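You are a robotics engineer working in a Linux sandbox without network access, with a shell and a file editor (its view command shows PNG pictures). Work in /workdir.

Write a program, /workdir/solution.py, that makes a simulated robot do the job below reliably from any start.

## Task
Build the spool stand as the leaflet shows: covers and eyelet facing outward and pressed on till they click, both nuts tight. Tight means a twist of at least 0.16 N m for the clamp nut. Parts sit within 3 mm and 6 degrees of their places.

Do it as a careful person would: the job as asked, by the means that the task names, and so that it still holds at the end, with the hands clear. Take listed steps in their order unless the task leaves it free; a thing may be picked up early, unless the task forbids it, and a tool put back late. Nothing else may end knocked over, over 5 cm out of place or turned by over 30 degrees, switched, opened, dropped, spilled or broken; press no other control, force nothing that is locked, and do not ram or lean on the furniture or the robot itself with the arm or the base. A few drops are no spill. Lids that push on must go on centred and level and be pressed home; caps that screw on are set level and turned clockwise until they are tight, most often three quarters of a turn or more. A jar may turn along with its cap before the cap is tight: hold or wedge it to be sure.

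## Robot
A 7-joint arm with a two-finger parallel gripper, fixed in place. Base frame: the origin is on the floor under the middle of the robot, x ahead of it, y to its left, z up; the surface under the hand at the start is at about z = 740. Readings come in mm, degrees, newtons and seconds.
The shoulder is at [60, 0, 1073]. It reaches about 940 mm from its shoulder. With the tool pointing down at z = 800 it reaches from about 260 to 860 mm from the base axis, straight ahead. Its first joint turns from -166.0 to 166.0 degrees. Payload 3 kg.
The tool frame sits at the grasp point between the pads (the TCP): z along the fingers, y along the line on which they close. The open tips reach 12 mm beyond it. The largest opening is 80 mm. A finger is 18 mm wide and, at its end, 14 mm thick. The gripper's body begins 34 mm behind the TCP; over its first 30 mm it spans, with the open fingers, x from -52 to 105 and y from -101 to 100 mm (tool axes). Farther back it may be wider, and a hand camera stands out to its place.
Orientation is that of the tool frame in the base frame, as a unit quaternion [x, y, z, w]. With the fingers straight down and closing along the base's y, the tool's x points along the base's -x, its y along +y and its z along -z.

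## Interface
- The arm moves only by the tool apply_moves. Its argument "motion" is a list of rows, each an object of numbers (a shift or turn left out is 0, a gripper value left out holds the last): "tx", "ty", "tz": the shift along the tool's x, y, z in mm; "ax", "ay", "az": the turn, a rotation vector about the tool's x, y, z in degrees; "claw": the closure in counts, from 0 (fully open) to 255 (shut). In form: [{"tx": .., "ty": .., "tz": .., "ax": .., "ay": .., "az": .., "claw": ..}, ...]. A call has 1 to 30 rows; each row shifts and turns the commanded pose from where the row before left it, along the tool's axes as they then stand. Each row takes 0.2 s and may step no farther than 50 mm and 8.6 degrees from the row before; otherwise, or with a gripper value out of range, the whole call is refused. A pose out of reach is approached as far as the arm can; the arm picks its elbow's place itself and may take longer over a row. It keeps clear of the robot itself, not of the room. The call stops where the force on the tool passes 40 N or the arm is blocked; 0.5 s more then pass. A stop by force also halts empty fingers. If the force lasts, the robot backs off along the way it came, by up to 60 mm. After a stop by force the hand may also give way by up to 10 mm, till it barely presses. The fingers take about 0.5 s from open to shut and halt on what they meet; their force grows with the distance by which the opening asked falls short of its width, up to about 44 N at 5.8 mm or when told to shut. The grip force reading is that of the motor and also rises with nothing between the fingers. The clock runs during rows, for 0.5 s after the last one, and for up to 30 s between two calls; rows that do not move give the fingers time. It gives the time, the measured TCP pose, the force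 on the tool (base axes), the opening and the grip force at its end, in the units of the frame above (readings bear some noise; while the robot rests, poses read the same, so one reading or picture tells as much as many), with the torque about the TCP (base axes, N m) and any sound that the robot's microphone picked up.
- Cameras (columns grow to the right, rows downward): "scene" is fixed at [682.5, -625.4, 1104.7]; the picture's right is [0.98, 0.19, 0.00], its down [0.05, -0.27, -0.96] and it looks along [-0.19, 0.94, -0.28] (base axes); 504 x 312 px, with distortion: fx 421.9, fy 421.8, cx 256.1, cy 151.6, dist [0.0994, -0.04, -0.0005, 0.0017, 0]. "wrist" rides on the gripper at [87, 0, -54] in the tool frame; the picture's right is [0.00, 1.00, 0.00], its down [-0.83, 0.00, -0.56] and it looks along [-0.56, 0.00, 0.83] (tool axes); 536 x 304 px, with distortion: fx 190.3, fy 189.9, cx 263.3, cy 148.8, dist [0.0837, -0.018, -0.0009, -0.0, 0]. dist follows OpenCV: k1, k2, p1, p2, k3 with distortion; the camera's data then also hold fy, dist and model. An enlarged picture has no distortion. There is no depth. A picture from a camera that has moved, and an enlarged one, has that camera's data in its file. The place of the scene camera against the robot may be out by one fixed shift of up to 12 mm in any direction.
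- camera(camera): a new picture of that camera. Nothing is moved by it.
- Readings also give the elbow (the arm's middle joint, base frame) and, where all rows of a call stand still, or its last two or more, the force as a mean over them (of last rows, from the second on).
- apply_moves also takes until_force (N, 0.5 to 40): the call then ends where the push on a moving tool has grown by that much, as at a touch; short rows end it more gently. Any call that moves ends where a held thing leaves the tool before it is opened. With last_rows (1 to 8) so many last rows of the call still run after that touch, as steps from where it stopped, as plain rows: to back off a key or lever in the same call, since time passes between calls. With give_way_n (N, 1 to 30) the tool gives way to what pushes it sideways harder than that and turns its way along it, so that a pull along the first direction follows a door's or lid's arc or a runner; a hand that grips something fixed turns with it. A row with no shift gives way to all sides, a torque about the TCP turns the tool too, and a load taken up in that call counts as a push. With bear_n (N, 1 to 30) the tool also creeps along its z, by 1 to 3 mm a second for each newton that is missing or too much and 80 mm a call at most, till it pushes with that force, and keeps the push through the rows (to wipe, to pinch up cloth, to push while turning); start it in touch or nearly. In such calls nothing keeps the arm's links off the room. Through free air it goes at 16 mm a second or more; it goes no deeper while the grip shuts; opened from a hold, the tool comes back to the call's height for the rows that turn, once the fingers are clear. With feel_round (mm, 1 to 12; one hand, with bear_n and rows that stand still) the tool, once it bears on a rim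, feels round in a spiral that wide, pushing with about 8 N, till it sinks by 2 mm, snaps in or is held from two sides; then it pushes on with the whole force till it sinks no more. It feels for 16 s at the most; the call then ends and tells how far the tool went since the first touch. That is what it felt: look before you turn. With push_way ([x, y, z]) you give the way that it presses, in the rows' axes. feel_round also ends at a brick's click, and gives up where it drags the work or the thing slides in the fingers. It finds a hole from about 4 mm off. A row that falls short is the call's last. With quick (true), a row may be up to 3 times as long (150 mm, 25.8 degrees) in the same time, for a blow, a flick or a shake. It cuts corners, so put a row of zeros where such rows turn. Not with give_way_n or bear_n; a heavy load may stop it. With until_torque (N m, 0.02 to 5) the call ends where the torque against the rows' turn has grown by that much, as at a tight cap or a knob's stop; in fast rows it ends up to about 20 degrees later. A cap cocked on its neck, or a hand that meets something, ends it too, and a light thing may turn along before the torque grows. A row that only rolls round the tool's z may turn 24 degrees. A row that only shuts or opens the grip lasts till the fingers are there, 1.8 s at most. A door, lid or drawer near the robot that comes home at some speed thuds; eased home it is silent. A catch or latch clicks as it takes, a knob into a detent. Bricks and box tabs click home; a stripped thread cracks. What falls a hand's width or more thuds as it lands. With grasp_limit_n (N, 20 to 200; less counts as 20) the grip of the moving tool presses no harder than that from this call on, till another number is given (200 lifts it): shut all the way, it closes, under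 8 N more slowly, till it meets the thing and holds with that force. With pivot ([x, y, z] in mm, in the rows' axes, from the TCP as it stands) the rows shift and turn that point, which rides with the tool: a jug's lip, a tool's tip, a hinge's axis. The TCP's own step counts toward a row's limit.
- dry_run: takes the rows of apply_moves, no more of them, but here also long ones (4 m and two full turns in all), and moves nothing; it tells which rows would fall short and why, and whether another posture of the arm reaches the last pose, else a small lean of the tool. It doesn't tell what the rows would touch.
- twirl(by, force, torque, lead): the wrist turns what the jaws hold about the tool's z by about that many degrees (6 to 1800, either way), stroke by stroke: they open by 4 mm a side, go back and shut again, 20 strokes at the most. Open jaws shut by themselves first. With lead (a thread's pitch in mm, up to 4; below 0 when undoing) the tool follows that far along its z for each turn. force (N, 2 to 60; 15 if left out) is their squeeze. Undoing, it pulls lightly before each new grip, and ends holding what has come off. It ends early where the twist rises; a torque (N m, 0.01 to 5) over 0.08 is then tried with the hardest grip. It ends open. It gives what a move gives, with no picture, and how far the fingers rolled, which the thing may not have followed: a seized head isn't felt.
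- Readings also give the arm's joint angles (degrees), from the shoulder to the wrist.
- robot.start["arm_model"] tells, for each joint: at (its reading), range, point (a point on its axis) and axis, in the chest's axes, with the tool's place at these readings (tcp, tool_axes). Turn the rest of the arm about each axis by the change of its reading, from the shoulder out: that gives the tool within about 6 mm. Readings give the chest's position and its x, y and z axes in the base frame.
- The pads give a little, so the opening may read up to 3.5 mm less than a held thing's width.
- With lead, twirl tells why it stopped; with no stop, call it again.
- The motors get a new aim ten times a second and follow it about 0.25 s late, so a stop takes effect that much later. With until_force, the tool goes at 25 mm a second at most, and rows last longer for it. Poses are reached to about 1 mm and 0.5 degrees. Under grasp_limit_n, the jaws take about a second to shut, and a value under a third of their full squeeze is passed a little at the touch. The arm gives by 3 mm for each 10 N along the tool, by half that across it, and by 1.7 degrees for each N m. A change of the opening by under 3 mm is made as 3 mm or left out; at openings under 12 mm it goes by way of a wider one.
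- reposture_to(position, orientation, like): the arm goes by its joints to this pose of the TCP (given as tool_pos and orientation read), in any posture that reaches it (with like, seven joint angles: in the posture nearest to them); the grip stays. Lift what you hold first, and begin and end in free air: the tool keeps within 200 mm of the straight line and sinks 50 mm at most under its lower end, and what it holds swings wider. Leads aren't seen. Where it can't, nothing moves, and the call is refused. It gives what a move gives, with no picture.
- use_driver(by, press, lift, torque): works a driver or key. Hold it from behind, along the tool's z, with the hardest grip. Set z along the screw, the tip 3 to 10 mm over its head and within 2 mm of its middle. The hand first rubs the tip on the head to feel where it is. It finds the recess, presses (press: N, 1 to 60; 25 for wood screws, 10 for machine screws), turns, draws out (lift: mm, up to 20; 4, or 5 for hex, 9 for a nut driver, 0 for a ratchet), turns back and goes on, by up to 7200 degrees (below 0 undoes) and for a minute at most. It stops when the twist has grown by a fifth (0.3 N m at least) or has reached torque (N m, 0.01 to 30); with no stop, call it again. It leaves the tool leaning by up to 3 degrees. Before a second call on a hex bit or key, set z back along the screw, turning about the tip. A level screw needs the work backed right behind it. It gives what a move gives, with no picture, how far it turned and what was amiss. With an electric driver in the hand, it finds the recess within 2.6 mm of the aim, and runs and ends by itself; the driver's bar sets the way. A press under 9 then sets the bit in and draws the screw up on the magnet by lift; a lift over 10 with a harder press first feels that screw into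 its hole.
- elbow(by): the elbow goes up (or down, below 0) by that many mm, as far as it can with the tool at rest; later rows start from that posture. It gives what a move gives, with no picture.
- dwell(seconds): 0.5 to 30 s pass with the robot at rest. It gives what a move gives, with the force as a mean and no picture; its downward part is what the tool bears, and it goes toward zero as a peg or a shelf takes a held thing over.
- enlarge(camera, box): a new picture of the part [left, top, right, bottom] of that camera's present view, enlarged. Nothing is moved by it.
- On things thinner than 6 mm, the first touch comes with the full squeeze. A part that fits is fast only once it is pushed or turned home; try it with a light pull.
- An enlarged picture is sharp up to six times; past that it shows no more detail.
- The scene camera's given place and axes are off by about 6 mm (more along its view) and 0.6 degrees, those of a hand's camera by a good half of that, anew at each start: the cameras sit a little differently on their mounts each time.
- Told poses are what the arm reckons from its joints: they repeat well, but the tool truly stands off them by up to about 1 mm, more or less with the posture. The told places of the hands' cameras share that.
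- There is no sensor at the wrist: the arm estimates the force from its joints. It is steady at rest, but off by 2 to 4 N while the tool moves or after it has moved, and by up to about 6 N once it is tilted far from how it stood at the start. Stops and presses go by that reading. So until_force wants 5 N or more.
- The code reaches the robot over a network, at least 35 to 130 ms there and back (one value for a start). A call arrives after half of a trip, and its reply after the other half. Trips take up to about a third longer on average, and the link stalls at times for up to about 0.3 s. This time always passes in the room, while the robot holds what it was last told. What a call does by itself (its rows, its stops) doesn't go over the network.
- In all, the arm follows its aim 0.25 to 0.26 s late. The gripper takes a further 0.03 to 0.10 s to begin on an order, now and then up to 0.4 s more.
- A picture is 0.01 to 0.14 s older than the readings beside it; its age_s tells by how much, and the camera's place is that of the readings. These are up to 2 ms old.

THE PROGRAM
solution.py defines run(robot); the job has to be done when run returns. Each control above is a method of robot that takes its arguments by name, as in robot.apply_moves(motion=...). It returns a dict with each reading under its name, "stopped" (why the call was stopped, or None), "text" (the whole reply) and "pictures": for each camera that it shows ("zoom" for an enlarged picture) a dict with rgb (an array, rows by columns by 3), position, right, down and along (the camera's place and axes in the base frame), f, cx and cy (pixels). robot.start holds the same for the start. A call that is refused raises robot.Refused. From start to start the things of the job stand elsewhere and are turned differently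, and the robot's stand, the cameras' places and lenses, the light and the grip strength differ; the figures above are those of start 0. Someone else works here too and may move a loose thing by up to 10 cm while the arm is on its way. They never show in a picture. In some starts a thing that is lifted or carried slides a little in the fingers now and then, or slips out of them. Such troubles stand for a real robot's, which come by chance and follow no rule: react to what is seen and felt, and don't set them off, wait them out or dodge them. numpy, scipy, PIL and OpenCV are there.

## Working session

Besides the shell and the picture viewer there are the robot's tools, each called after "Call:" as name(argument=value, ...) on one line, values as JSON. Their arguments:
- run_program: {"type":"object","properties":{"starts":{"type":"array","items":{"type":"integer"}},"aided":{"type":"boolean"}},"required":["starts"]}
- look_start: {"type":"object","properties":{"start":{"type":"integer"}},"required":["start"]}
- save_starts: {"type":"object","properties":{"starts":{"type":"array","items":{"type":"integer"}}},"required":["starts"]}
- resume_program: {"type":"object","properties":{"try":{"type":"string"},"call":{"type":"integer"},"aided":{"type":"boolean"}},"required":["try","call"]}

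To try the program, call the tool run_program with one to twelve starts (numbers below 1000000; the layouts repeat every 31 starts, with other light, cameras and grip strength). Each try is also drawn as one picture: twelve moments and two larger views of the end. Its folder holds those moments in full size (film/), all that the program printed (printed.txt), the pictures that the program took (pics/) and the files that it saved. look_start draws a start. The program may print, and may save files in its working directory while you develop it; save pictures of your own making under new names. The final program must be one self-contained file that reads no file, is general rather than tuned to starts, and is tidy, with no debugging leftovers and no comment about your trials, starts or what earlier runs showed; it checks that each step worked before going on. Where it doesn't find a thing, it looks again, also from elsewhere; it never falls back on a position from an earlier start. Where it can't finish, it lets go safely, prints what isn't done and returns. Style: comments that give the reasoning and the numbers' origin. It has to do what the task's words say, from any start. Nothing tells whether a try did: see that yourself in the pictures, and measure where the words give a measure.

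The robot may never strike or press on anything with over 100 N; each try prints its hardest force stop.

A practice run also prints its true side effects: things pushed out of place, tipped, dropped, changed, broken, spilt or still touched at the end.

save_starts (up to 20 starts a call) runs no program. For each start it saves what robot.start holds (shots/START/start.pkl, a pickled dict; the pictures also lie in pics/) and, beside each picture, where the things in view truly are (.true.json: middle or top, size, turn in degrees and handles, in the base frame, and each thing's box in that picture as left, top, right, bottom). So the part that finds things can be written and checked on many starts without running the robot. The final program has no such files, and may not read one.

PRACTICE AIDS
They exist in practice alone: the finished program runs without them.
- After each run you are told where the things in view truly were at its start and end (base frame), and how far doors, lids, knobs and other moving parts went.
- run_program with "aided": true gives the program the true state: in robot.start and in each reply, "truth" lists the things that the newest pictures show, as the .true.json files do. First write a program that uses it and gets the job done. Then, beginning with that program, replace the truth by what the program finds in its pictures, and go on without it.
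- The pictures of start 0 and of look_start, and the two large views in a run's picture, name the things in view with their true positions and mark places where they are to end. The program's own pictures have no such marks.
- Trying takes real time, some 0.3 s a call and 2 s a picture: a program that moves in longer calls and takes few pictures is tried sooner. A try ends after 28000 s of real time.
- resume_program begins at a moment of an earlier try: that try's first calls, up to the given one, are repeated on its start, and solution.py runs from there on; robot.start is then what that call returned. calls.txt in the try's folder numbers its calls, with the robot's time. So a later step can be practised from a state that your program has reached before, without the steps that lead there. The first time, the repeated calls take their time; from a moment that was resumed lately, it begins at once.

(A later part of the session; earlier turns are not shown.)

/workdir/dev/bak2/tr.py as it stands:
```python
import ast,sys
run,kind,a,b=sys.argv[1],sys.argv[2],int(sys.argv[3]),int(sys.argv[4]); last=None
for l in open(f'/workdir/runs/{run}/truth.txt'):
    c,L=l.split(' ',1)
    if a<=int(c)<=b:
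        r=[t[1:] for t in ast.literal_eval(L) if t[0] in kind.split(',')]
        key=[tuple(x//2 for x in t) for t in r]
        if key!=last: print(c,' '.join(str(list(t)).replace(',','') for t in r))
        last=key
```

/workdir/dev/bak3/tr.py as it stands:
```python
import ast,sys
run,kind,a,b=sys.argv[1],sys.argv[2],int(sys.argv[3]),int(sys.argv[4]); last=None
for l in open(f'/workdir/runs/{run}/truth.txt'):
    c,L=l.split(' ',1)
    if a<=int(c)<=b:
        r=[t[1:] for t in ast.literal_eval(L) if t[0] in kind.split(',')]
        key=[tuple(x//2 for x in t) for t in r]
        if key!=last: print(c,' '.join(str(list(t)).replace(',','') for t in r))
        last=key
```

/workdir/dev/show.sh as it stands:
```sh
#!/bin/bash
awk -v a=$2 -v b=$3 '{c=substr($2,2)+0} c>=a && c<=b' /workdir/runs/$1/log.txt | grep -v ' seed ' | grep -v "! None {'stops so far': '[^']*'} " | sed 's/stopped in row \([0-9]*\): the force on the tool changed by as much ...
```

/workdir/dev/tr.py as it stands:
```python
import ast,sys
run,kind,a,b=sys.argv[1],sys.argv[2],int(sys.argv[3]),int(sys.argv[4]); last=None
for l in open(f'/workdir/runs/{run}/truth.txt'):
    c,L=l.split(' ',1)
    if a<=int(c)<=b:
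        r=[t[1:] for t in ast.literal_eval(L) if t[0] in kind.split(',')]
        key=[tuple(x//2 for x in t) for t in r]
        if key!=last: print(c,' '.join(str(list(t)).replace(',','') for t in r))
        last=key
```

Call:
run_program(starts=[19,4,2,9,12,8,0,1,3,15,17,18], aided=true)

```text
start 19: the program ran to its end; ended at 2271 s after 1393 calls; force stops 0; side effects: none; picture: runs/036_start19/film.png
truly, at the start (base frame, mm): spool stand base middle [637.0, 464.0, 767.0], turned 45.0 degrees; roller rail middle [445.0, 697.0, 757.0], turned 82.0 degrees; roller bearing middle [419.0, 505.0, 755.0], turned -35.0 degrees; roller bearing middle [374.0, 537.0, 755.0], turned -35.0 degrees; roller rail middle [878.0, 286.0, 757.0], turned 85.0 degrees; roller bearing middle [687.0, 263.0, 755.0], turned -51.0 degrees; roller bearing middle [722.0, 220.0, 755.0], turned -51.0 degrees; clamp bar middle [696.0, 154.0, 758.0], turned -51.0 degrees; filament guide middle [304.0, 511.0, 753.0], turned 55.0 degrees; rail cover middle [386.0, 615.0, 760.0], turned -35.0 degrees; clamp nut middle [321.0, 575.0, 754.0], turned -35.0 degrees; rail cover middle [798.0, 238.0, 760.0], turned -51.0 degrees; clamp nut middle [812.0, 104.0, 754.0], turned 124.0 degrees; guide eyelet middle [343.0, 464.0, 756.0], turned 30.0 degrees; stand rail board middle [375.0, 598.0, 748.0], turned -35.0 degrees
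truly, at the end (base frame, mm): spool stand base middle [612.0, 442.0, 767.0], turned 43.0 degrees; roller rail middle [589.0, 420.0, 772.0], turned -47.0 degrees; roller bearing middle [607.0, 495.0, 782.0], turned -45.0 degrees; roller bearing middle [560.0, 450.0, 782.0], turned -137.0 degrees; roller rail middle [634.0, 463.0, 772.0], turned 133.0 degrees; roller bearing middle [664.0, 433.0, 782.0], turned 43.0 degrees; roller bearing middle [617.0, 389.0, 782.0], turned -48.0 degrees; clamp bar middle [612.0, 442.0, 778.0], turned -137.0 degrees; filament guide middle [667.0, 381.0, 777.0], turned 44.0 degrees; rail cover middle [583.0, 414.0, 778.0], turned -47.0 degrees; clamp nut middle [662.0, 488.0, 789.0], turned 140.0 degrees; rail cover middle [641.0, 469.0, 778.0], turned 133.0 degrees; clamp nut middle [562.0, 395.0, 789.0], turned 150.0 degrees; guide eyelet middle [672.0, 377.0, 793.0], turned -136.0 degrees; stand clamp board middle [783.0, 226.0, 748.0], turned -51.0 degrees; spool stand leaflet middle [814.0, 642.0, 873.0], turned -51.0 degrees
done

start 4: the program ran to its end; ended at 2237 s after 1413 calls; force stops 0; side effects: none; picture: runs/036_start4/film.png
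truly, at the start (base frame, mm): spool stand base middle [562.0, 380.0, 767.0], turned -36.0 degrees; roller rail middle [447.0, 661.0, 757.0], turned 117.0 degrees; roller bearing middle [396.0, 464.0, 755.0], turned -48.0 degrees; roller bearing middle [359.0, 504.0, 755.0], turned -48.0 degrees; roller rail middle [897.0, 301.0, 756.0], turned -101.0 degrees; roller bearing middle [692.0, 215.0, 755.0], turned -47.0 degrees; roller bearing middle [729.0, 175.0, 755.0], turned -47.0 degrees; clamp bar middle [708.0, 107.0, 758.0], turned -47.0 degrees; filament guide middle [229.0, 514.0, 753.0], turned 122.0 degrees; rail cover middle [387.0, 578.0, 760.0], turned -48.0 degrees; clamp nut middle [303.0, 535.0, 754.0], turned -142.0 degrees; rail cover middle [804.0, 198.0, 760.0], turned -47.0 degrees; clamp nut middle [737.0, 127.0, 754.0], turned -147.0 degrees; guide eyelet middle [456.0, 516.0, 756.0], turned 2.0 degrees; stand rail board middle [372.0, 564.0, 748.0], turned -48.0 degrees
truly, at the end (base frame, mm): spool stand base middle [562.0, 379.0, 767.0], turned -36.0 degrees; roller rail middle [587.0, 360.0, 772.0], turned 54.0 degrees; roller bearing middle [563.0, 326.0, 782.0], turned 54.0 degrees; roller bearing middle [511.0, 365.0, 782.0], turned -128.0 degrees; roller rail middle [537.0, 398.0, 772.0], turned -126.0 degrees; roller bearing middle [613.0, 393.0, 782.0], turned 55.0 degrees; roller bearing middle [561.0, 432.0, 782.0], turned 144.0 degrees; clamp bar middle [562.0, 379.0, 778.0], turned 143.0 degrees; filament guide middle [513.0, 313.0, 777.0], turned -37.0 degrees; rail cover middle [530.0, 403.0, 778.0], turned -126.0 degrees; clamp nut middle [507.0, 420.0, 789.0], turned -103.0 degrees; rail cover middle [594.0, 355.0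, 778.0], turned 54.0 degrees; clamp nut middle [617.0, 339.0, 789.0], turned 174.0 degrees; guide eyelet middle [510.0, 309.0, 793.0], turned 143.0 degrees; stand rail board middle [373.0, 564.0, 748.0], turned -48.0 degrees; stand clamp board middle [792.0, 184.0, 748.0], turned -47.0 degrees
done

start 2: the program ran to its end; ended at 2369 s after 1457 calls; force stops 0; side effects: none; picture: runs/036_start2/film.png
truly, at the start (base frame, mm): spool stand base middle [548.0, 478.0, 767.0], turned -39.0 degrees; roller rail middle [424.0, 712.0, 757.0], turned 129.0 degrees; roller bearing middle [394.0, 544.0, 755.0], turned -46.0 degrees; roller bearing middle [356.0, 584.0, 755.0], turned -46.0 degrees; roller rail middle [846.0, 352.0, 757.0], turned -71.0 degrees; roller bearing middle [644.0, 330.0, 755.0], turned -58.0 degrees; roller bearing middle [673.0, 283.0, 755.0], turned -58.0 degrees; clamp bar middle [639.0, 221.0, 758.0], turned -58.0 degrees; filament guide middle [264.0, 575.0, 753.0], turned 161.0 degrees; rail cover middle [383.0, 657.0, 760.0], turned -46.0 degrees; clamp nut middle [374.0, 783.0, 754.0], turned -118.0 degrees; rail cover middle [752.0, 291.0, 760.0], turned -58.0 degrees; clamp nut middle [797.0, 185.0, 754.0], turned -140.0 degrees; guide eyelet middle [328.0, 606.0, 756.0], turned 39.0 degrees; stand clamp board middle [734.0, 280.0, 748.0], turned -58.0 degrees; stand rail board middle [368.0, 643.0, 748.0], turned -46.0 degrees
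truly, at the end (base frame, mm): spool stand base middle [548.0, 478.0, 767.0], turned -39.0 degrees; roller rail middle [571.0, 458.0, 772.0], turned 51.0 degrees; roller bearing middle [546.0, 425.0, 782.0], turned 51.0 degrees; roller bearing middle [496.0, 466.0, 782.0], turned 141.0 degrees; roller rail middle [524.0, 498.0, 772.0], turned -129.0 degrees; roller bearing middle [598.0, 491.0, 782.0], turned -127.0 degrees; roller bearing middle [549.0, 531.0, 782.0], turned 53.0 degrees; clamp bar middle [548.0, 478.0, 778.0], turned 141.0 degrees; filament guide middle [495.0, 415.0, 777.0], turned -39.0 degrees; rail cover middle [517.0, 504.0, 778.0], turned -129.0 degrees; clamp nut middle [495.0, 521.0, 789.0], turned 98.0 degrees; rail cover middle [578.0, 453.0, 778.0], turned 51.0 degrees; clamp nut middle [600.0, 435.0, 789.0], turned 18.0 degrees; guide eyelet middle [491.0, 410.0, 793.0], turned 141.0 degrees; stand rail board middle [368.0, 644.0, 748.0], turned -47.0 degrees; stand clamp board middle [734.0, 280.0, 748.0], turned -58.0 degrees
done

start 9: the program ran to its end; ended at 2193 s after 1437 calls; force stops 0; side effects: none; picture: runs/036_start9/film.png
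truly, at the start (base frame, mm): spool stand base middle [615.0, 302.0, 767.0], turned -30.0 degrees; roller rail middle [475.0, 545.0, 757.0], turned -42.0 degrees; roller bearing middle [443.0, 375.0, 755.0], turned -42.0 degrees; roller bearing middle [402.0, 412.0, 755.0], turned -42.0 degrees; roller rail middle [907.0, 165.0, 757.0], turned -61.0 degrees; roller bearing middle [712.0, 149.0, 755.0], turned -52.0 degrees; roller bearing middle [745.0, 105.0, 755.0], turned -52.0 degrees; clamp bar middle [718.0, 40.0, 758.0], turned -52.0 degrees; filament guide middle [491.0, 427.0, 753.0], turned -23.0 degrees; rail cover middle [423.0, 488.0, 760.0], turned -42.0 degrees; clamp nut middle [362.0, 439.0, 754.0], turned -21.0 degrees; rail cover middle [822.0, 121.0, 760.0], turned -52.0 degrees; clamp nut middle [888.0, 23.0, 754.0], turned 69.0 degrees; guide eyelet middle [366.0, 371.0, 756.0], turned -28.0 degrees; stand rail board middle [409.0, 473.0, 748.0], turned -42.0 degrees
truly, at the end (base frame, mm): spool stand base middle [615.0, 302.0, 767.0], turned -30.0 degrees; roller rail middle [642.0, 286.0, 772.0], turned 60.0 degrees; roller bearing middle [566.0, 282.0, 782.0], turned -121.0 degrees; roller bearing middle [608.0, 354.0, 782.0], turned -121.0 degrees; roller rail middle [589.0, 317.0, 772.0], turned -120.0 degrees; roller bearing middle [664.0, 321.0, 782.0], turned -31.0 degrees; roller bearing middle [622.0, 249.0, 782.0], turned 59.0 degrees; clamp bar middle [616.0, 301.0, 778.0], turned 150.0 degrees; filament guide middle [574.0, 230.0, 777.0], turned -30.0 degrees; rail cover middle [581.0, 322.0, 778.0], turned -120.0 degrees; clamp nut middle [556.0, 336.0, 789.0], turned -160.0 degrees; rail cover middle [650.0, 281.0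, 778.0], turned 60.0 degrees; clamp nut middle [674.0, 268.0, 789.0], turned 62.0 degrees; guide eyelet middle [571.0, 225.0, 793.0], turned 150.0 degrees; stand clamp board middle [809.0, 109.0, 748.0], turned -52.0 degrees; stand rail board middle [410.0, 475.0, 748.0], turned -42.0 degrees
done

start 12: the program ran to its end; ended at 2321 s after 1454 calls; force stops 0; side effects: none; picture: runs/036_start12/film.png
truly, at the start (base frame, mm): spool stand base middle [573.0, 331.0, 767.0], turned -41.0 degrees; roller rail middle [463.0, 638.0, 749.0], turned -54.0 degrees; roller bearing middle [372.0, 387.0, 755.0], turned -51.0 degrees; roller bearing middle [338.0, 430.0, 755.0], turned -51.0 degrees; roller rail middle [810.0, 185.0, 757.0], turned -39.0 degrees; roller bearing middle [648.0, 126.0, 755.0], turned -39.0 degrees; roller bearing middle [691.0, 92.0, 755.0], turned -39.0 degrees; clamp bar middle [680.0, 22.0, 758.0], turned -39.0 degrees; filament guide middle [278.0, 378.0, 753.0], turned 124.0 degrees; rail cover middle [371.0, 501.0, 760.0], turned -51.0 degrees; clamp nut middle [287.0, 467.0, 754.0], turned 50.0 degrees; rail cover middle [762.0, 125.0, 760.0], turned -39.0 degrees; clamp nut middle [806.0, 47.0, 754.0], turned -41.0 degrees; guide eyelet middle [428.0, 428.0, 756.0], turned 52.0 degrees; stand rail board middle [355.0, 489.0, 748.0], turned -51.0 degrees
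truly, at the end (base frame, mm): spool stand base middle [571.0, 329.0, 767.0], turned -41.0 degrees; roller rail middle [547.0, 349.0, 772.0], turned -131.0 degrees; roller bearing middle [568.0, 275.0, 782.0], turned 47.0 degrees; roller bearing middle [519.0, 318.0, 782.0], turned 140.0 degrees; roller rail middle [594.0, 308.0, 772.0], turned 49.0 degrees; roller bearing middle [623.0, 339.0, 782.0], turned 51.0 degrees; roller bearing middle [574.0, 382.0, 782.0], turned 50.0 degrees; clamp bar middle [571.0, 328.0, 778.0], turned -41.0 degrees; filament guide middle [517.0, 267.0, 777.0], turned -41.0 degrees; rail cover middle [541.0, 355.0, 778.0], turned -131.0 degrees; clamp nut middle [519.0, 373.0, 789.0], turned 113.0 degrees; rail cover middle [601.0, 302.0, 778.0], turned 49.0 degrees; clamp nut middle [622.0, 284.0, 789.0], turned -68.0 degrees; guide eyelet middle [513.0, 262.0, 793.0], turned 139.0 degrees; stand rail board middle [355.0, 489.0, 748.0], turned -51.0 degrees; stand clamp board middle [750.0, 109.0, 748.0], turned -39.0 degrees
done

start 8: the program ran to its end; ended at 2175 s after 1363 calls; force stops 0; side effects: none; picture: runs/036_start8/film.png
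truly, at the start (base frame, mm): spool stand base middle [475.0, 293.0, 767.0], turned 127.0 degrees; roller rail middle [392.0, 644.0, 754.0], turned 85.0 degrees; roller bearing middle [306.0, 401.0, 755.0], turned -49.0 degrees; roller bearing middle [270.0, 442.0, 755.0], turned -49.0 degrees; roller rail middle [727.0, 184.0, 757.0], turned -43.0 degrees; roller bearing middle [560.0, 137.0, 755.0], turned -43.0 degrees; roller bearing middle [601.0, 100.0, 755.0], turned -43.0 degrees; clamp bar middle [584.0, 31.0, 758.0], turned -43.0 degrees; filament guide middle [199.0, 442.0, 753.0], turned 178.0 degrees; rail cover middle [301.0, 515.0, 760.0], turned -49.0 degrees; clamp nut middle [245.0, 476.0, 754.0], turned 175.0 degrees; rail cover middle [674.0, 127.0, 760.0], turned -43.0 degrees; clamp nut middle [722.0, 23.0, 754.0], turned -120.0 degrees; guide eyelet middle [219.0, 375.0, 756.0], turned 5.0 degrees; stand rail board middle [285.0, 502.0, 748.0], turned -49.0 degrees; teal t-shirt middle [141.0, 744.0, 784.0], its own corners (two of the hem, then the upper outer ends) [[213.0, 683.0, 743.0], [120.0, 738.0, 742.0], [289.0, 778.0, 752.0], [147.0, 653.0, 741.0]], the middle of its top edge [85.0, 845.0, 745.0], 12% lying open
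truly, at the end (base frame, mm): spool stand base middle [474.0, 292.0, 767.0], turned 126.0 degrees; roller rail middle [455.0, 317.0, 772.0], turned -144.0 degrees; roller bearing middle [421.0, 294.0, 782.0], turned -144.0 degrees; roller bearing middle [459.0, 241.0, 782.0], turned -55.0 degrees; roller rail middle [492.0, 267.0, 772.0], turned 36.0 degrees; roller bearing middle [488.0, 343.0, 782.0], turned -145.0 degrees; roller bearing middle [527.0, 291.0, 782.0], turned -144.0 degrees; clamp bar middle [474.0, 292.0, 778.0], turned 126.0 degrees; filament guide middle [540.0, 341.0, 777.0], turned 126.0 degrees; rail cover middle [450.0, 325.0, 778.0], turned -144.0 degrees; clamp nut middle [433.0, 347.0, 789.0], turned 52.0 degrees; rail cover middle [498.0, 260.0, 778.0], turned 36.0 degrees; clamp nut middle [514.0, 237.0, 789.0], turned 108.0 degrees; guide eyelet middle [545.0, 344.0, 793.0], turned -54.0 degrees; spool stand leaflet middle [713.0, 550.0, 873.0], turned -51.0 degrees; stand clamp board middle [661.0, 113.0, 748.0], turned -43.0 degrees
done

start 0: the program ran to its end; ended at 2194 s after 1330 calls; force stops 0; side effects: none; picture: runs/036_start0/film.png
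truly, at the start (base frame, mm): spool stand base middle [524.0, 289.0, 767.0], turned -55.0 degrees; roller rail middle [425.0, 604.0, 756.0], turned 61.0 degrees; roller bearing middle [363.0, 364.0, 755.0], turned -46.0 degrees; roller bearing middle [325.0, 404.0, 755.0], turned -46.0 degrees; roller rail middle [833.0, 216.0, 754.0], turned -130.0 degrees; roller bearing middle [598.0, 108.0, 755.0], turned -38.0 degrees; roller bearing middle [642.0, 74.0, 755.0], turned -38.0 degrees; clamp bar middle [631.0, 3.0, 758.0], turned -38.0 degrees; filament guide middle [251.0, 391.0, 753.0], turned 44.0 degrees; rail cover middle [351.0, 477.0, 760.0], turned -46.0 degrees; clamp nut middle [429.0, 408.0, 754.0], turned -157.0 degrees; rail cover middle [712.0, 108.0, 760.0], turned -38.0 degrees; clamp nut middle [770.0, 17.0, 754.0], turned 28.0 degrees; guide eyelet middle [283.0, 343.0, 756.0], turned 71.0 degrees; stand clamp board middle [700.0, 92.0, 748.0], turned -38.0 degrees
truly, at the end (base frame, mm): spool stand base middle [522.0, 290.0, 767.0], turned -55.0 degrees; roller rail middle [504.0, 315.0, 772.0], turned -145.0 degrees; roller bearing middle [506.0, 239.0, 782.0], turned 36.0 degrees; roller bearing middle [469.0, 292.0, 782.0], turned -147.0 degrees; roller rail middle [540.0, 264.0, 772.0], turned 35.0 degrees; roller bearing middle [575.0, 287.0, 782.0], turned -143.0 degrees; roller bearing middle [538.0, 340.0, 782.0], turned 35.0 degrees; clamp bar middle [522.0, 290.0, 778.0], turned 125.0 degrees; filament guide middle [454.0, 243.0, 777.0], turned -55.0 degrees; rail cover middle [499.0, 323.0, 778.0], turned -145.0 degrees; clamp nut middle [561.0, 234.0, 789.0], turned -160.0 degrees; rail cover middle [545.0, 257.0, 778.0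], turned 35.0 degrees; clamp nut middle [483.0, 346.0, 789.0], turned -111.0 degrees; guide eyelet middle [449.0, 240.0, 793.0], turned 125.0 degrees; stand rail board middle [337.0, 464.0, 748.0], turned -46.0 degrees; stand clamp board middle [700.0, 92.0, 748.0], turned -38.0 degrees
done

start 1: the program ran to its end; ended at 2706 s after 1775 calls; force stops 0; side effects: none; picture: runs/036_start1/film.png
truly, at the start (base frame, mm): spool stand base middle [532.0, 293.0, 767.0], turned 54.0 degrees; roller rail middle [428.0, 590.0, 756.0], turned 61.0 degrees; roller bearing middle [354.0, 367.0, 755.0], turned -45.0 degrees; roller bearing middle [315.0, 406.0, 755.0], turned -45.0 degrees; roller rail middle [801.0, 153.0, 757.0], turned -12.0 degrees; roller bearing middle [613.0, 116.0, 755.0], turned -47.0 degrees; roller bearing middle [651.0, 76.0, 755.0], turned -47.0 degrees; clamp bar middle [630.0, 8.0, 758.0], turned -47.0 degrees; filament guide middle [241.0, 395.0, 753.0], turned 88.0 degrees; rail cover middle [341.0, 480.0, 760.0], turned -45.0 degrees; clamp nut middle [162.0, 440.0, 754.0], turned 7.0 degrees; rail cover middle [726.0, 98.0, 760.0], turned -47.0 degrees; clamp nut middle [708.0, 3.0, 754.0], turned 103.0 degrees; guide eyelet middle [340.0, 326.0, 756.0], turned 12.0 degrees; stand rail board middle [326.0, 466.0, 748.0], turned -45.0 degrees; teal t-shirt middle [176.0, 709.0, 784.0], its own corners (two of the hem, then the upper outer ends) [[248.0, 648.0, 743.0], [155.0, 703.0, 742.0], [324.0, 743.0, 752.0], [183.0, 618.0, 741.0]], the middle of its top edge [121.0, 810.0, 745.0], 12% lying open
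truly, at the end (base frame, mm): spool stand base middle [533.0, 292.0, 767.0], turned 54.0 degrees; roller rail middle [515.0, 266.0, 772.0], turned -36.0 degrees; roller rail middle [551.0, 317.0, 772.0], turned 144.0 degrees; roller bearing middle [586.0, 293.0, 782.0], turned -34.0 degrees; clamp bar middle [533.0, 292.0, 778.0], turned 54.0 degrees; filament guide middle [600.0, 243.0, 777.0], turned 54.0 degrees; rail cover middle [557.0, 324.0, 778.0], turned 144.0 degrees; clamp nut middle [493.0, 237.0, 789.0], turned -135.0 degrees; rail cover middle [510.0, 259.0, 778.0], turned -36.0 degrees; clamp nut middle [573.0, 347.0, 789.0], turned 140.0 degrees; guide eyelet middle [697.0, 278.0, 747.0], turned 125.0 degrees; spool stand leaflet middle [742.0, 518.0, 873.0], turned -39.0 degrees; stand clamp board middle [711.0, 85.0, 748.0], turned -47.0 degrees
failed Setback('no way to take the eyelet') 12

start 3: the program ran to its end; ended at 2118 s after 1304 calls; force stops 0; side effects: none; picture: runs/036_start3/film.png
truly, at the start (base frame, mm): spool stand base middle [539.0, 340.0, 767.0], turned 131.0 degrees; roller rail middle [471.0, 696.0, 749.0], turned -126.0 degrees; roller bearing middle [374.0, 449.0, 755.0], turned -35.0 degrees; roller bearing middle [329.0, 481.0, 755.0], turned -35.0 degrees; roller rail middle [837.0, 242.0, 754.0], turned 75.0 degrees; roller bearing middle [597.0, 155.0, 755.0], turned -45.0 degrees; roller bearing middle [636.0, 116.0, 755.0], turned -45.0 degrees; clamp bar middle [616.0, 47.0, 758.0], turned -45.0 degrees; filament guide middle [277.0, 425.0, 753.0], turned -80.0 degrees; rail cover middle [342.0, 559.0, 760.0], turned -35.0 degrees; clamp nut middle [309.0, 523.0, 754.0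], turned -77.0 degrees; rail cover middle [710.0, 140.0, 760.0], turned -45.0 degrees; clamp nut middle [736.0, 46.0, 754.0], turned -7.0 degrees; guide eyelet middle [409.0, 504.0, 756.0], turned 100.0 degrees; stand clamp board middle [696.0, 126.0, 748.0], turned -45.0 degrees
truly, at the end (base frame, mm): spool stand base middle [537.0, 340.0, 767.0], turned 131.0 degrees; roller rail middle [557.0, 316.0, 772.0], turned 41.0 degrees; roller bearing middle [484.0, 337.0, 782.0], turned -139.0 degrees; roller bearing middle [527.0, 288.0, 782.0], turned -50.0 degrees; roller rail middle [516.0, 363.0, 772.0], turned -139.0 degrees; roller bearing middle [547.0, 392.0, 782.0], turned -48.0 degrees; roller bearing middle [590.0, 343.0, 782.0], turned -137.0 degrees; clamp bar middle [537.0, 340.0, 778.0], turned 131.0 degrees; filament guide middle [598.0, 394.0, 777.0], turned 131.0 degrees; rail cover middle [511.0, 370.0, 778.0], turned -139.0 degrees; clamp nut middle [492.0, 391.0, 789.0], turned -156.0 degrees; rail cover middle [563.0, 310.0, 778.0], turned 41.0 degrees; clamp nut middle [582.0, 289.0, 789.0], turned -11.0 degrees; guide eyelet middle [603.0, 398.0, 793.0], turned -49.0 degrees; spool stand leaflet middle [741.0, 559.0, 873.0], turned -49.0 degrees; stand clamp board middle [696.0, 126.0, 748.0], turned -45.0 degrees
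done

start 15: the program ran to its end; ended at 2368 s after 1569 calls; force stops 0; side effects: none; picture: runs/036_start15/film.png
truly, at the start (base frame, mm): spool stand base middle [569.0, 315.0, 767.0], turned 134.0 degrees; roller rail middle [438.0, 594.0, 757.0], turned 173.0 degrees; roller bearing middle [402.0, 403.0, 755.0], turned -45.0 degrees; roller bearing middle [363.0, 442.0, 755.0], turned -45.0 degrees; roller rail middle [888.0, 242.0, 755.0], turned 179.0 degrees; roller bearing middle [667.0, 155.0, 755.0], turned -41.0 degrees; roller bearing middle [709.0, 118.0, 755.0], turned -41.0 degrees; clamp bar middle [694.0, 49.0, 758.0], turned -41.0 degrees; filament guide middle [265.0, 412.0, 753.0], turned 161.0 degrees; rail cover middle [388.0, 516.0, 760.0], turned -45.0 degrees; clamp nut middle [207.0, 458.0, 754.0], turned 76.0 degrees; rail cover middle [781.0, 148.0, 760.0], turned -41.0 degrees; clamp nut middle [750.0, 90.0, 754.0], turned 152.0 degrees; guide eyelet middle [464.0, 440.0, 756.0], turned 85.0 degrees; stand clamp board middle [768.0, 133.0, 748.0], turned -41.0 degrees
truly, at the end (base frame, mm): spool stand base middle [567.0, 316.0, 767.0], turned 134.0 degrees; roller rail middle [545.0, 338.0, 772.0], turned -136.0 degrees; roller bearing middle [514.0, 310.0, 782.0], turned 134.0 degrees; roller bearing middle [559.0, 263.0, 782.0], turned -45.0 degrees; roller rail middle [588.0, 293.0, 772.0], turned 44.0 degrees; roller bearing middle [574.0, 368.0, 782.0], turned -47.0 degrees; roller bearing middle [620.0, 321.0, 782.0], turned -135.0 degrees; clamp bar middle [567.0, 316.0, 778.0], turned 134.0 degrees; filament guide middle [626.0, 373.0, 777.0], turned 134.0 degrees; rail cover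 middle [594.0, 287.0, 778.0], turned 44.0 degrees; clamp nut middle [519.0, 365.0, 789.0], turned 161.0 degrees; rail cover middle [539.0, 345.0, 778.0], turned -136.0 degrees; clamp nut middle [614.0, 267.0, 789.0], turned -169.0 degrees; guide eyelet middle [630.0, 377.0, 793.0], turned -46.0 degrees; spool stand leaflet middle [768.0, 556.0, 873.0], turned -46.0 degrees; stand clamp board middle [766.0, 132.0, 748.0], turned -41.0 degrees
done

start 17: the program ran to its end; ended at 2200 s after 1385 calls; force stops 0; side effects: none; picture: runs/036_start17/film.png
truly, at the start (base frame, mm): spool stand base middle [547.0, 373.0, 767.0], turned -35.0 degrees; roller rail middle [421.0, 664.0, 757.0], turned 146.0 degrees; roller bearing middle [383.0, 465.0, 755.0], turned -45.0 degrees; roller bearing middle [344.0, 504.0, 755.0], turned -45.0 degrees; roller rail middle [835.0, 262.0, 757.0], turned -144.0 degrees; roller bearing middle [638.0, 231.0, 755.0], turned -47.0 degrees; roller bearing middle [676.0, 191.0, 755.0], turned -47.0 degrees; clamp bar middle [654.0, 123.0, 758.0], turned -47.0 degrees; filament guide middle [307.0, 473.0, 753.0], turned 41.0 degrees; rail cover middle [369.0, 578.0, 760.0], turned -45.0 degrees; clamp nut middle [434.0, 512.0, 754.0], turned -3.0 degrees; rail cover middle [751.0, 213.0, 760.0], turned -47.0 degrees; clamp nut middle [560.0, 190.0, 754.0], turned -146.0 degrees; guide eyelet middle [501.0, 527.0, 756.0], turned 16.0 degrees; stand rail board middle [355.0, 564.0, 748.0], turned -45.0 degrees
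truly, at the end (base frame, mm): spool stand base middle [545.0, 373.0, 767.0], turned -36.0 degrees; roller rail middle [519.0, 391.0, 772.0], turned -125.0 degrees; roller bearing middle [494.0, 358.0, 782.0], turned -126.0 degrees; roller bearing middle [543.0, 426.0, 782.0], turned -127.0 degrees; roller rail middle [570.0, 355.0, 772.0], turned 54.0 degrees; roller bearing middle [595.0, 388.0, 782.0], turned -35.0 degrees; roller bearing middle [547.0, 320.0, 782.0], turned -35.0 degrees; clamp bar middle [545.0, 373.0, 778.0], turned -36.0 degrees; filament guide middle [497.0, 306.0, 777.0], turned -36.0 degrees; rail cover middle [512.0, 396.0, 778.0], turned -125.0 degrees; clamp nut middle [489.0, 413.0, 789.0], turned 22.0 degrees; rail cover middle [577.0, 350.0, 778.0], turned 54.0 degrees; clamp nut middle [600.0, 334.0, 789.0], turned -16.0 degrees; guide eyelet middle [493.0, 302.0, 793.0], turned 144.0 degrees; stand clamp board middle [736.0, 199.0, 748.0], turned -47.0 degrees; stand rail board middle [355.0, 564.0, 748.0], turned -45.0 degrees
done

start 18: the program ran to its end; ended at 2125 s after 1304 calls; force stops 0; side effects: none; picture: runs/036_start18/film.png
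truly, at the start (base frame, mm): spool stand base middle [526.0, 421.0, 767.0], turned 122.0 degrees; roller rail middle [390.0, 704.0, 756.0], turned -94.0 degrees; roller bearing middle [324.0, 472.0, 755.0], turned -45.0 degrees; roller bearing middle [285.0, 511.0, 755.0], turned -45.0 degrees; roller rail middle [764.0, 248.0, 757.0], turned 163.0 degrees; roller bearing middle [567.0, 210.0, 755.0], turned -51.0 degrees; roller bearing middle [602.0, 167.0, 755.0], turned -51.0 degrees; clamp bar middle [576.0, 101.0, 758.0], turned -51.0 degrees; filament guide middle [240.0, 565.0, 753.0], turned 31.0 degrees; rail cover middle [310.0, 586.0, 760.0], turned -45.0 degrees; clamp nut middle [389.0, 525.0, 754.0], turned 71.0 degrees; rail cover middle [678.0, 185.0, 760.0], turned -51.0 degrees; clamp nut middle [606.0, 239.0, 754.0], turned 45.0 degrees; guide eyelet middle [300.0, 450.0, 756.0], turned -155.0 degrees; stand clamp board middle [662.0, 172.0, 748.0], turned -51.0 degrees
truly, at the end (base frame, mm): spool stand base middle [526.0, 421.0, 767.0], turned 122.0 degrees; roller rail middle [510.0, 447.0, 772.0], turned -148.0 degrees; roller bearing middle [473.0, 426.0, 782.0], turned 121.0 degrees; roller bearing middle [507.0, 371.0, 782.0], turned -57.0 degrees; roller rail middle [542.0, 394.0, 772.0], turned 32.0 degrees; roller bearing middle [544.0, 471.0, 782.0], turned -146.0 degrees; roller bearing middle [579.0, 415.0, 782.0], turned -57.0 degrees; clamp bar middle [526.0, 420.0, 778.0], turned -58.0 degrees; filament guide middle [595.0, 464.0, 777.0], turned 122.0 degrees; rail cover middle [505.0, 455.0, 778.0], turned -148.0 degrees; clamp nut middle [490.0, 478.0, 789.0], turned 82.0 degrees; rail cover middle [547.0, 387.0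, 778.0], turned 32.0 degrees; clamp nut middle [562.0, 363.0, 789.0], turned 130.0 degrees; guide eyelet middle [601.0, 467.0, 793.0], turned 122.0 degrees; spool stand leaflet middle [709.0, 607.0, 873.0], turned -45.0 degrees; stand clamp board middle [663.0, 172.0, 748.0], turned -51.0 degrees
done
```

```bash
cd /workdir/dev; for s in 19 4 2 9 12 8 0 1 3 15 17 18; do echo "== $s"; grep -E 'SETBACK|Traceback' /workdir/runs/036_start$s/log.txt | sed 's/stopped in row [0-9]*: //; s/SETBACK //' | cut -d' ' -f2- | cut -c1-60 | head -14; done; c=$(grep 'STEP 12' /workdir/runs/036_start1/log.txt | head -1 | awk '{print substr($2,2)}'); ./show.sh 036_start1 $c $((c+160)) 140
```

```text
== 19
#129 the rail isn't in its seat
== 4
#434 the held thing left the tool; the commanded pose is now
== 2
#758 the cover has slid in the fingers
#784 the cover has slid in the fingers
== 9
#488 the bearing has slipped
#536 no way to take the bearing
#562 the arm was blocked (hand on something outside); the co
== 12
#731 the held thing left the tool; the commanded pose is now
#1359 the eyelet has fallen off
== 8
#87 the held thing left the tool; the commanded pose is now 
== 0
== 1
#83 the held thing left the tool; the commanded pose is now 
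#204 the held thing left the tool; the commanded pose is now
#247 the held thing left the tool; the commanded pose is now
#1361 the held thing left the tool; the commanded pose is no
#1363 no free way
#1366 the arm fell short
#1574 the eyelet has fallen off
#1649 the eyelet has slid in the fingers
#1718 the eyelet has fallen off
#1727 no way to take the eyelet
#1735 no way to take the eyelet
#1743 no way to take the eyelet
#1751 no way to take the eyelet
#1759 no way to take the eyelet
== 3
== 15
#638 the held thing left the tool; the commanded pose is now
#847 the arm fell short
#850 the force on the tool changed by as much as was asked; 
== 17
== 18
#1492 STEP 12 eyelet 3596
#1492 plan eyelet 7.7 w 15.9 tcp [0 8.5 17.5] z [0 -0.59 -0.81] cam -0.59 to ([687 -72 756] [0 1 0])
#1495 locate eyelet 5 0.73 [-1.6 2.2 0] [338.1 328.5 755.8] [0 0 1]
#1502 grip -1.6 36.9 [-0.4 -0.88 -0.32] [0 0 0.3] [0.5 3.7 0.9] [-42.4 67.8 56.2 143.5 -69.4 21.8 -49.3]
#1507 inspect 0.9 0.89 0.98 1.0 [([-0.5 0.2 -0.9] [0 0.8 0]) ([0.1 0.2 -2.5] [-0.1 -5.8 0])]
#1516 put [0.14 -0.16 -2.02] [0 0.2 -0.1] [-49 71.1 42 75.8 3 74.4 55.4]
#1519 plan eyelet 0.4 w 15.9 tcp [0 6.3 16.8] z [0 -1 0] cam -0.0 to None
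#1522 locate eyelet 5 0.9 [0.5 0.2 0.2] [689.6 -80.2 755.9] [0 1 0]
#1529 grip -1.8 37.2 [-1 0.24 -0.07] [-0.1 -0.3 0] [-0.8 3.4 -1.2] [-55 62.7 53 100.4 -63.2 52.4 -76.6]
#1533 inspect 0.9 0.8 0.96 0.2 [([-0.2 0 -0.2] [0 -0.3 0]) ([0.1 0 -0.4] [0 1.6 0])]
#1534 base 0.74 [0.29 0.19 0.04] [-0.04 0.06 -0.22] 740.54
#1534 host 0.78 [0.01 0.07 -0.05] [0.9 -0.1 -0.3]
#1543 before [9.45 -0.03 0.7] [0.38 0.26 0.01] [-33.3 59.4 61.2 110.7 -69 55.9 -80.3]
#1554 left -0.64 2.7 lean 5.5 gap 0.9
#1559 eased [2.9 1.6] [-1.2 2.9 2.1]
#1565 base 0.86 [0.21 0.58 -0.19] [-0.03 0.03 -0.03] 740.34
#1565 host 0.98 [-0.52 -0.01 0.19] [0 0 -0.2]
#1568 squeeze 26 26.0 0.1 [0.1 1.8 2.3] 2
#1569 squeeze 22.5 23.1 0.2 [0.1 1.9 2.3] 2
#1570 squeeze 19 18.9 0.0 [0.2 1.8 2.3] 2
#1571 squeeze 0 9.9 36.8 [-2.9 3.8 0.8] 2
#1574 SETBACK the eyelet has fallen off
#1575 STEP 12 eyelet 3785
#1583 plan eyelet 10.6 w 15.9 tcp [0 0.5 20] z [0 -0.26 -0.97] cam 0.26 to ([412 454 748] [0 0 1])
#1586 locate eyelet 5 0.49 [2.1 3.3 0] [650.1 222.8 747.8] [0 0 1]
#1593 grip -0.5 36.9 [1.04 -0.08 0.38] [0 -0.1 0] [-0.9 0.9 3.1] [-18.3 55.1 40 99.6 -27.9 45.8 76.8]
#1597 inspect 0.9 0.24 0.37 2.6 [([0.1 0 0.1] [0 0 0]) ([1 0 -3.6] [0 2.9 0])]
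#1597 inspect 0.8 0.24 0.45 1.9 [([0.1 0 0.1] [0 0 0]) ([-0.5 -0.4 2.6] [-4.6 -7.1 -3.2])]
#1597 inspect 0.6 0.24 0.58 4.8 [([0.1 0 0.1] [0 0 0]) ([4.2 0 2.8] [0 46.9 0])]
#1597 spot no longer suits
#1597 plan eyelet 10.2 w 15.9 tcp [0 -7 20.3] z [0 0.53 -0.85] cam -0.98 to ([570 84 748] [0 0 1])
#1599 inspect 0.9 0.7 0.7 0.1 [([0 -0.1 0] [0 0.2 0]) ([-0.9 -0.1 0.7] [0.1 -0.6 0])]
#1599 inspect 0.8 0.7 0.74 0.3 [([0 -0.1 0] [0 0.2 0]) ([0.1 -0.1 -0.1] [-3.1 1.3 -3.6])]
#1608 put [0.32 -0.12 -1.53] [0.4 -0.2 -0.1] [-71.9 75.5 63.3 125.7 -59.3 39.9 -64.9]
#1611 plan eyelet 6.5 w 15.9 tcp [0 9 16.5] z [0 -0.81 -0.59] cam 0.81 to ([348 554 756] [0 1 0])
#1614 locate eyelet 5 0.5 [-0.8 5.1 0] [569.5 88.6 755.7] [0 0 1]
#1614 plan eyelet 6.6 w 15.9 tcp [0 8.5 17.5] z [0 -0.59 -0.81] cam -0.59 to ([687 -72 756] [0 1 0])
#1616 locate eyelet 5 0.51 [0.4 -4.7 0] [569.9 83.9 755.7] [0 0 1]
#1623 grip -0.9 37.2 [-0.29 -0.17 -0.16] [-0.5 0 0] [0.5 1.8 0.9] [-72.6 76.8 63.2 125.1 -55.1 39.9 -69.2]
#1627 inspect 0.9 0.4 0.47 0.8 [([-0.1 0 0] [0 0.1 0]) ([-1.1 0 -0.3] [0 -6.1 0])]
#1627 inspect 0.8 0.4 0.59 0.7 [([-0.1 0 0] [0 0.1 0]) ([-0.1 0.7 0] [-4.4 0.6 -2.7])]
#1627 inspect 0.6 0.59 0.61 0.6 [([-0.1 0.7 0] [-4.4 0.6 -2.7]) ([0.1 0 -0.1] [-0.1 1.3 0])]
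#1632 put [-0.06 0.41 3.31] [0.1 0.3 -0.1] [-46.4 73.1 41.9 69.4 0.8 81.6 59.5]
#1635 plan eyelet 0.5 w 15.9 tcp [0 6.3 16.8] z [0 -1 0] cam -0.0 to None
#1638 locate eyelet 5 0.43 [-2.8 3.3 0.2] [686.1 -76.5 755.9] [0 1 0]
#1645 grip -0.5 37.2 [-0.5 -0.21 -0.17] [0.2 0.1 -0.2] [0.6 1.8 0.8] [-56 63.4 54.3 101.2 -65.2 53 -79.9]
#1649 inspect 0.9 0.37 0.48 0.7 [([0.1 0.1 0.2] [0 0 0]) ([0.1 0 0.9] [0 6.5 0])]
#1649 inspect 0.8 0.37 0.46 1.1 [([0.1 0.1 0.2] [0 0 0]) ([0.1 0.4 1] [4 8.7 -3])]
#1649 inspect 0.6 0.37 0.67 4.3 [([0.1 0.1 0.2] [0 0 0]) ([3.7 0 -0.1] [0 -54 0])]
#1649 SETBACK the eyelet has slid in the fingers
#1649 STEP 12 eyelet 3938
#1649 plan eyelet 4.7 w 15.9 tcp [0 7.5 5.6] z [0 -0.59 0.81] cam 0.0 to ([683 -85 756] [0 1 0])
#1652 inspect 0.9 0.52 0.55 0.3 [([-0.1 0 -0.1] [0 -0.1 0]) ([-3.3 0 2.1] [0 -2.8 0])]
#1652 inspect 0.8 0.52 0.57 0.9 [([-0.1 0 -0.1] [0 -0.1 0]) ([-0.1 -0.5 -0.4] [-4 -7.5 3])]
#1652 inspect 0.6 0.52 0.55 1.0 [([-0.1 0 -0.1] [0 -0.1 0]) ([-5.5 0 2.8] [0 -11 0])]
```

```bash
cd /workdir/dev; python3 tr.py 036_start1 eyelet,guide 1530 1730; echo; python3 tr.py 036_start12 eyelet,guide 1300 1370; ./show.sh 036_start12 1315 1359 120;  awk '{c=substr($2,2)+0} c>=1543 && c<=1560' /workdir/runs/036_start1/trace.txt | cut -d' ' -f2-; sed -n '1,2000p' /workdir/runs/036_start1/calls.txt | awk '$1>=1553 && $1<=1568' | tr '\n' ';'; ls /workdir/runs/036_start1/ov15[3-9]*
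```

```text
1533 [597 245 777 54 90] [610 236 836 -126 90]
1559 [597 245 777 54 87] [602 241 794 -127 88]
1565 [598 244 777 54 90] [650 221 747 -22 68]
1597 [599 244 777 54 90] [412 454 780 -8 93]
1599 [599 244 777 54 90] [570 89 786 86 93]
1614 [599 244 777 54 90] [569 88 755 95 90]
1627 [599 244 777 54 90] [689 -81 780 -75 91]
1638 [599 244 777 54 90] [688 -81 755 -74 90]
1649 [599 244 777 54 90] [614 233 834 -35 91]
1652 [599 244 777 54 90] [684 -77 784 95 90]
1665 [599 244 777 54 90] [683 -76 755 94 90]
1677 [599 244 777 54 90] [616 233 837 -36 90]
1703 [597 245 777 54 86] [607 239 795 -36 90]
1709 [598 244 777 54 90] [697 278 747 125 90]
1722 [600 243 777 54 90] [697 278 747 125 90]

1306 [520 269 777 -41 90] [738 -58 755 172 90]
1317 [520 269 777 -41 90] [510 257 832 139 90]
1344 [520 270 778 -41 88] [515 265 795 138 88]
1350 [520 269 777 -41 90] [470 118 747 132 90]
1363 [517 266 777 -41 90] [470 118 747 132 90]
#1317 inspect 0.9 0.25 1.0 1.4 [([0.1 0 0.2] [0 -0.1 0]) ([-0.7 -0.3 2.2] [0 1.1 0])]
#1318 base 0.81 [-0.1 -0.07 0.07] [0 0.02 0.02] 739.95
#1318 host 0.83 [0.08 0.03 -0.22] [-0.2 -0.4 -0.2]
#1327 before [9.95 -0.22 -0.01] [0.16 0.33 -0.52] [15.4 23.7 12.6 133.4 -11.7 25.1 -10.6]
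#1337 left -1.13 1.2 lean 6.1 gap 0.4
#1344 eased [4.6 3.5] [-0.2 -2 -0.6]
#1350 base 0.86 [-0.06 -0.23 0.33] [-0.06 -0.01 0.08] 740.27
#1350 host 0.97 [0.38 -0.05 -0.03] [-0.3 -0.3 -0.2]
#1353 squeeze 26 26.1 0.0 [-0.4 -1.5 1.8] 2
#1354 squeeze 22.5 22.1 0.0 [-0.3 -1.6 1.9] 2
#1355 squeeze 19 19.1 0.0 [-0.5 -1.3 1.9] 2
#1356 squeeze 0 10.0 33.9 [2 0.1 0.5] 2
#1359 SETBACK the eyelet has fallen off
#1545    . 8.5 [-0.   0.   0.6] -0.3 [0.1 0.1 0.1]
#1546    . 7.0 [-0.   0.   0.3] -1.1 [-0.2 -0.4 -1.3]
#1547    . 6.4 [-0.  -0.1 -0.3] -1.3 [-0.2 -0.4 -1.3]
#1548    . 5.0 [ 0.1  0.1 -0.3] -0.7 [-0.2 -0.4 -1.2]
#1549    . 3.4 [-0.1 -0.1  0.1] -0.6 [-0.4 -0.7 -1.3]
#1550    . 2.8 [-0.1 -0.1 -0.3] -0.5 [-0.6 -0.8 -0.7]
#1551    . 1.5 [ 0.3  0.4 -0.1] 0.4 [-0.8 -1.1  0.3]
#1552    . 0.4 [0.  0.1 0. ] 1.6 [-0.7 -0.9  0.6]
#1553    . 0.4 [-0.1 -0.1 -0.2] 1.8 [-0.8 -1.1  0.7]
#1554    . -0.3 [-0.  -0.1 -0.2] 2.7 [-1.  -1.2  2.1]
1553 2433.9 s apply_moves;1554 2435.3 s apply_moves;1555 2436.0 s apply_moves;1556 2436.8 s apply_moves;1557 2437.6 s apply_moves;1558 2438.3 s apply_moves;1559 2438.4 s enlarge;1560 2440.7 s apply_moves;1561 2442.0 s apply_moves;1562 2443.6 s apply_moves;1563 2444.6 s apply_moves;1564 2448.2 s apply_moves;1565 2448.2 s enlarge;1566 2450.9 s apply_moves;1567 2452.1 s apply_moves;1568 2452.9 s apply_moves;/workdir/runs/036_start1/ov1533_inspect.jpg
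/workdir/runs/036_start1/ov1534_host.jpg
/workdir/runs/036_start1/ov1559_gap.jpg
/workdir/runs/036_start1/ov1565_host.jpg
/workdir/runs/036_start1/ov1586_locate.jpg
/workdir/runs/036_start1/ov1597_inspect.jpg
/workdir/runs/036_start1/ov1599_inspect.jpg
```

```bash
cd /workdir/dev; ./show.sh 036_start9 470 590 135 | grep -v 'inspect 0.[86]'; python3 tr.py 036_start9 bearing 485 590 | cut -c1-130
```

```text
#472 locate bearing 5 0.98 [-0.5 0.3 0] [402 413 755] [0 0 1]
#479 grip -1.1 37.2 [-0.45 -0.69 -0.53] [-0.1 -0.1 0.4] [-0.6 -0.5 2.4] [-14 59.8 53.6 118.2 -21.1 41.1 -101.5]
#484 inspect 0.9 0.85 0.96 0.5 [([-0.6 0 -0.8] [0 0.1 0]) ([0.9 0 -2.4] [0 -0.9 0])]
#488 SETBACK the bearing has slipped
#489 STEP 5 bearing 1272
#536 SETBACK no way to take the bearing
#537 STEP 5 bearing 1369
#562 ! stopped in row 6: the arm was blocked (hand on something outside); the commanded pose is now the measured one {'the wrist leant 
#562 SETBACK stopped in row 6: the arm was blocked (hand on something outside); the commanded pose is now the measured one
#563 STEP 5 bearing 1398
515 [567 281 782 -121 91] [273 491 759 148 90] [664 322 782 -31 92] [622 249 781 59 88]
```

```bash
cd /workdir/dev; ./show.sh 036_start1 1340 1385 150 | grep -v 'inspect 0.[86]'; echo; ./show.sh 036_start15 835 862 150 | grep -v 'inspect 0.[86]'; echo; ./show.sh 036_start19 108 150 130;  python3 tr.py 036_start19 rail 120 150 | cut -c1-130
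```

```text
#1341 slip [0.03 0.12 0.16] 36.8
#1346 base 0.86 [-0.26 0.16 0.16] [0.02 -0.05 -0.36] 740.3
#1347 confirm nut 0.94 [-0.1 0 -0.1] [0.8 0.3 0]
#1348 STEP 11 guide 3257
#1348 plan guide 5.9 w 23.8 tcp [0 49 15] z [0 -0.74 -0.67] cam 0.74 to ([671 10 748] [0 1 0])
#1351 locate guide 5 0.95 [-0.8 -1.6 0] [239.9 394.4 753.1] [0 0 1]
#1358 grip -0.9 37.1 [-0.35 -0.24 -0.24] [-0.1 -0.3 0.1] [-1.7 1.1 0.7] [72.7 26.2 7.6 141.2 -87.7 50.4 -17.2]
#1361 ! stopped in row 11: the held thing left the tool; the commanded pose is now the measured one [-0.9 1.7 0.8]
#1361 SETBACK stopped in row 11: the held thing left the tool; the commanded pose is now the measured one
#1362 STEP 11 guide 3293
#1363 SETBACK no free way
#1364 STEP 11 guide 3295
#1365 ! None {'out of reach approached as far as the arm can': 'row 19 (row 19: joint 2 7 at its end (1 is at the shoulder); short by 4.0 mm and 4.0 d
#1366 ! None {'out of reach approached as far as the arm can': 'row 1 (row 1: joint 2 7 at its end (1 is at the shoulder); short by 8.0 mm and 8.0 deg
#1366 SETBACK the arm fell short
#1367 STEP 11 guide 3299

#837 locate cover 5 0.87 [-0.9 0.3 0] [717.8 216.1 751.8] [0 0 1]
#844 grip -1.1 33.5 [0.12 0.52 -0.79] [-0.3 0.2 0.2] [-0.5 1.9 3] [62 69.5 -44.3 86 -17.4 36.7 -72.2]
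#847 SETBACK the arm fell short
#847 STEP 6 cover 1861
#847 plan cover 6.3 w 48.4 tcp [32.8 23 15.1] z [0 -0.78 -0.63] cam -0.63 to ([459 489 748] [0 1 0])
#849 inspect 0.9 0.35 0.36 0.7 [([0 0.2 -0.1] [-0.1 0.3 0]) ([-0.5 0.2 -0.6] [-0.4 3.3 0.1])]
#850 SETBACK FORCE row 3
#860 STEP 6 cover 1899
#860 plan cover 6.6 w 48.4 tcp [33.4 22.7 13.9] z [0.03 -0.78 -0.62] cam 0.24 to ([737 73 748] [0 1 0])
#862 inspect 0.9 0.53 0.53 1.8 [([0.3 0.1 0.5] [0.1 -0.5 -0.1]) ([1.4 0.2 1.8] [0.7 3.1 -0.1])]

#108 wiggle 12.8 3.5
#109 wiggle 12.9 3.4
#118 left 0.29 4.2
#125 base 0.76 [0.4 -0.21 0.21] [-0.19 0.09 0.11] 740.45
#126 confirm rail 0.4 [-0.1 0.2 0.8] [1.1 0.1 0.1]
#128 base 0.72 [0.03 0.46 -0.01] [0.18 -0.02 -0.05] 740.44
#129 confirm rail 0.4 [0 -0.3 0.8] [-0.2 -0.3 0.3]
#129 SETBACK the rail isn't in its seat
#130 STEP 0 rail 488
#137 plan rail 0.9 w 13.3 tcp [6 27.5 6.6] z [0 -1 0] cam 0.0 to None
#140 locate rail 5 0.57 [-0.2 0.1 0] [634.6 463.7 772] [0 1 -0.03]
#147 grip -0.4 35.8 [-0.47 -0.19 -0.11] [0.2 0.1 0] [-1.4 -1 1.5] [16.3 64.1 34.1 71.4 -36.8 57.5 -77.3]
125 [445 697 757 82 0] [635 463 772 133 92]
```

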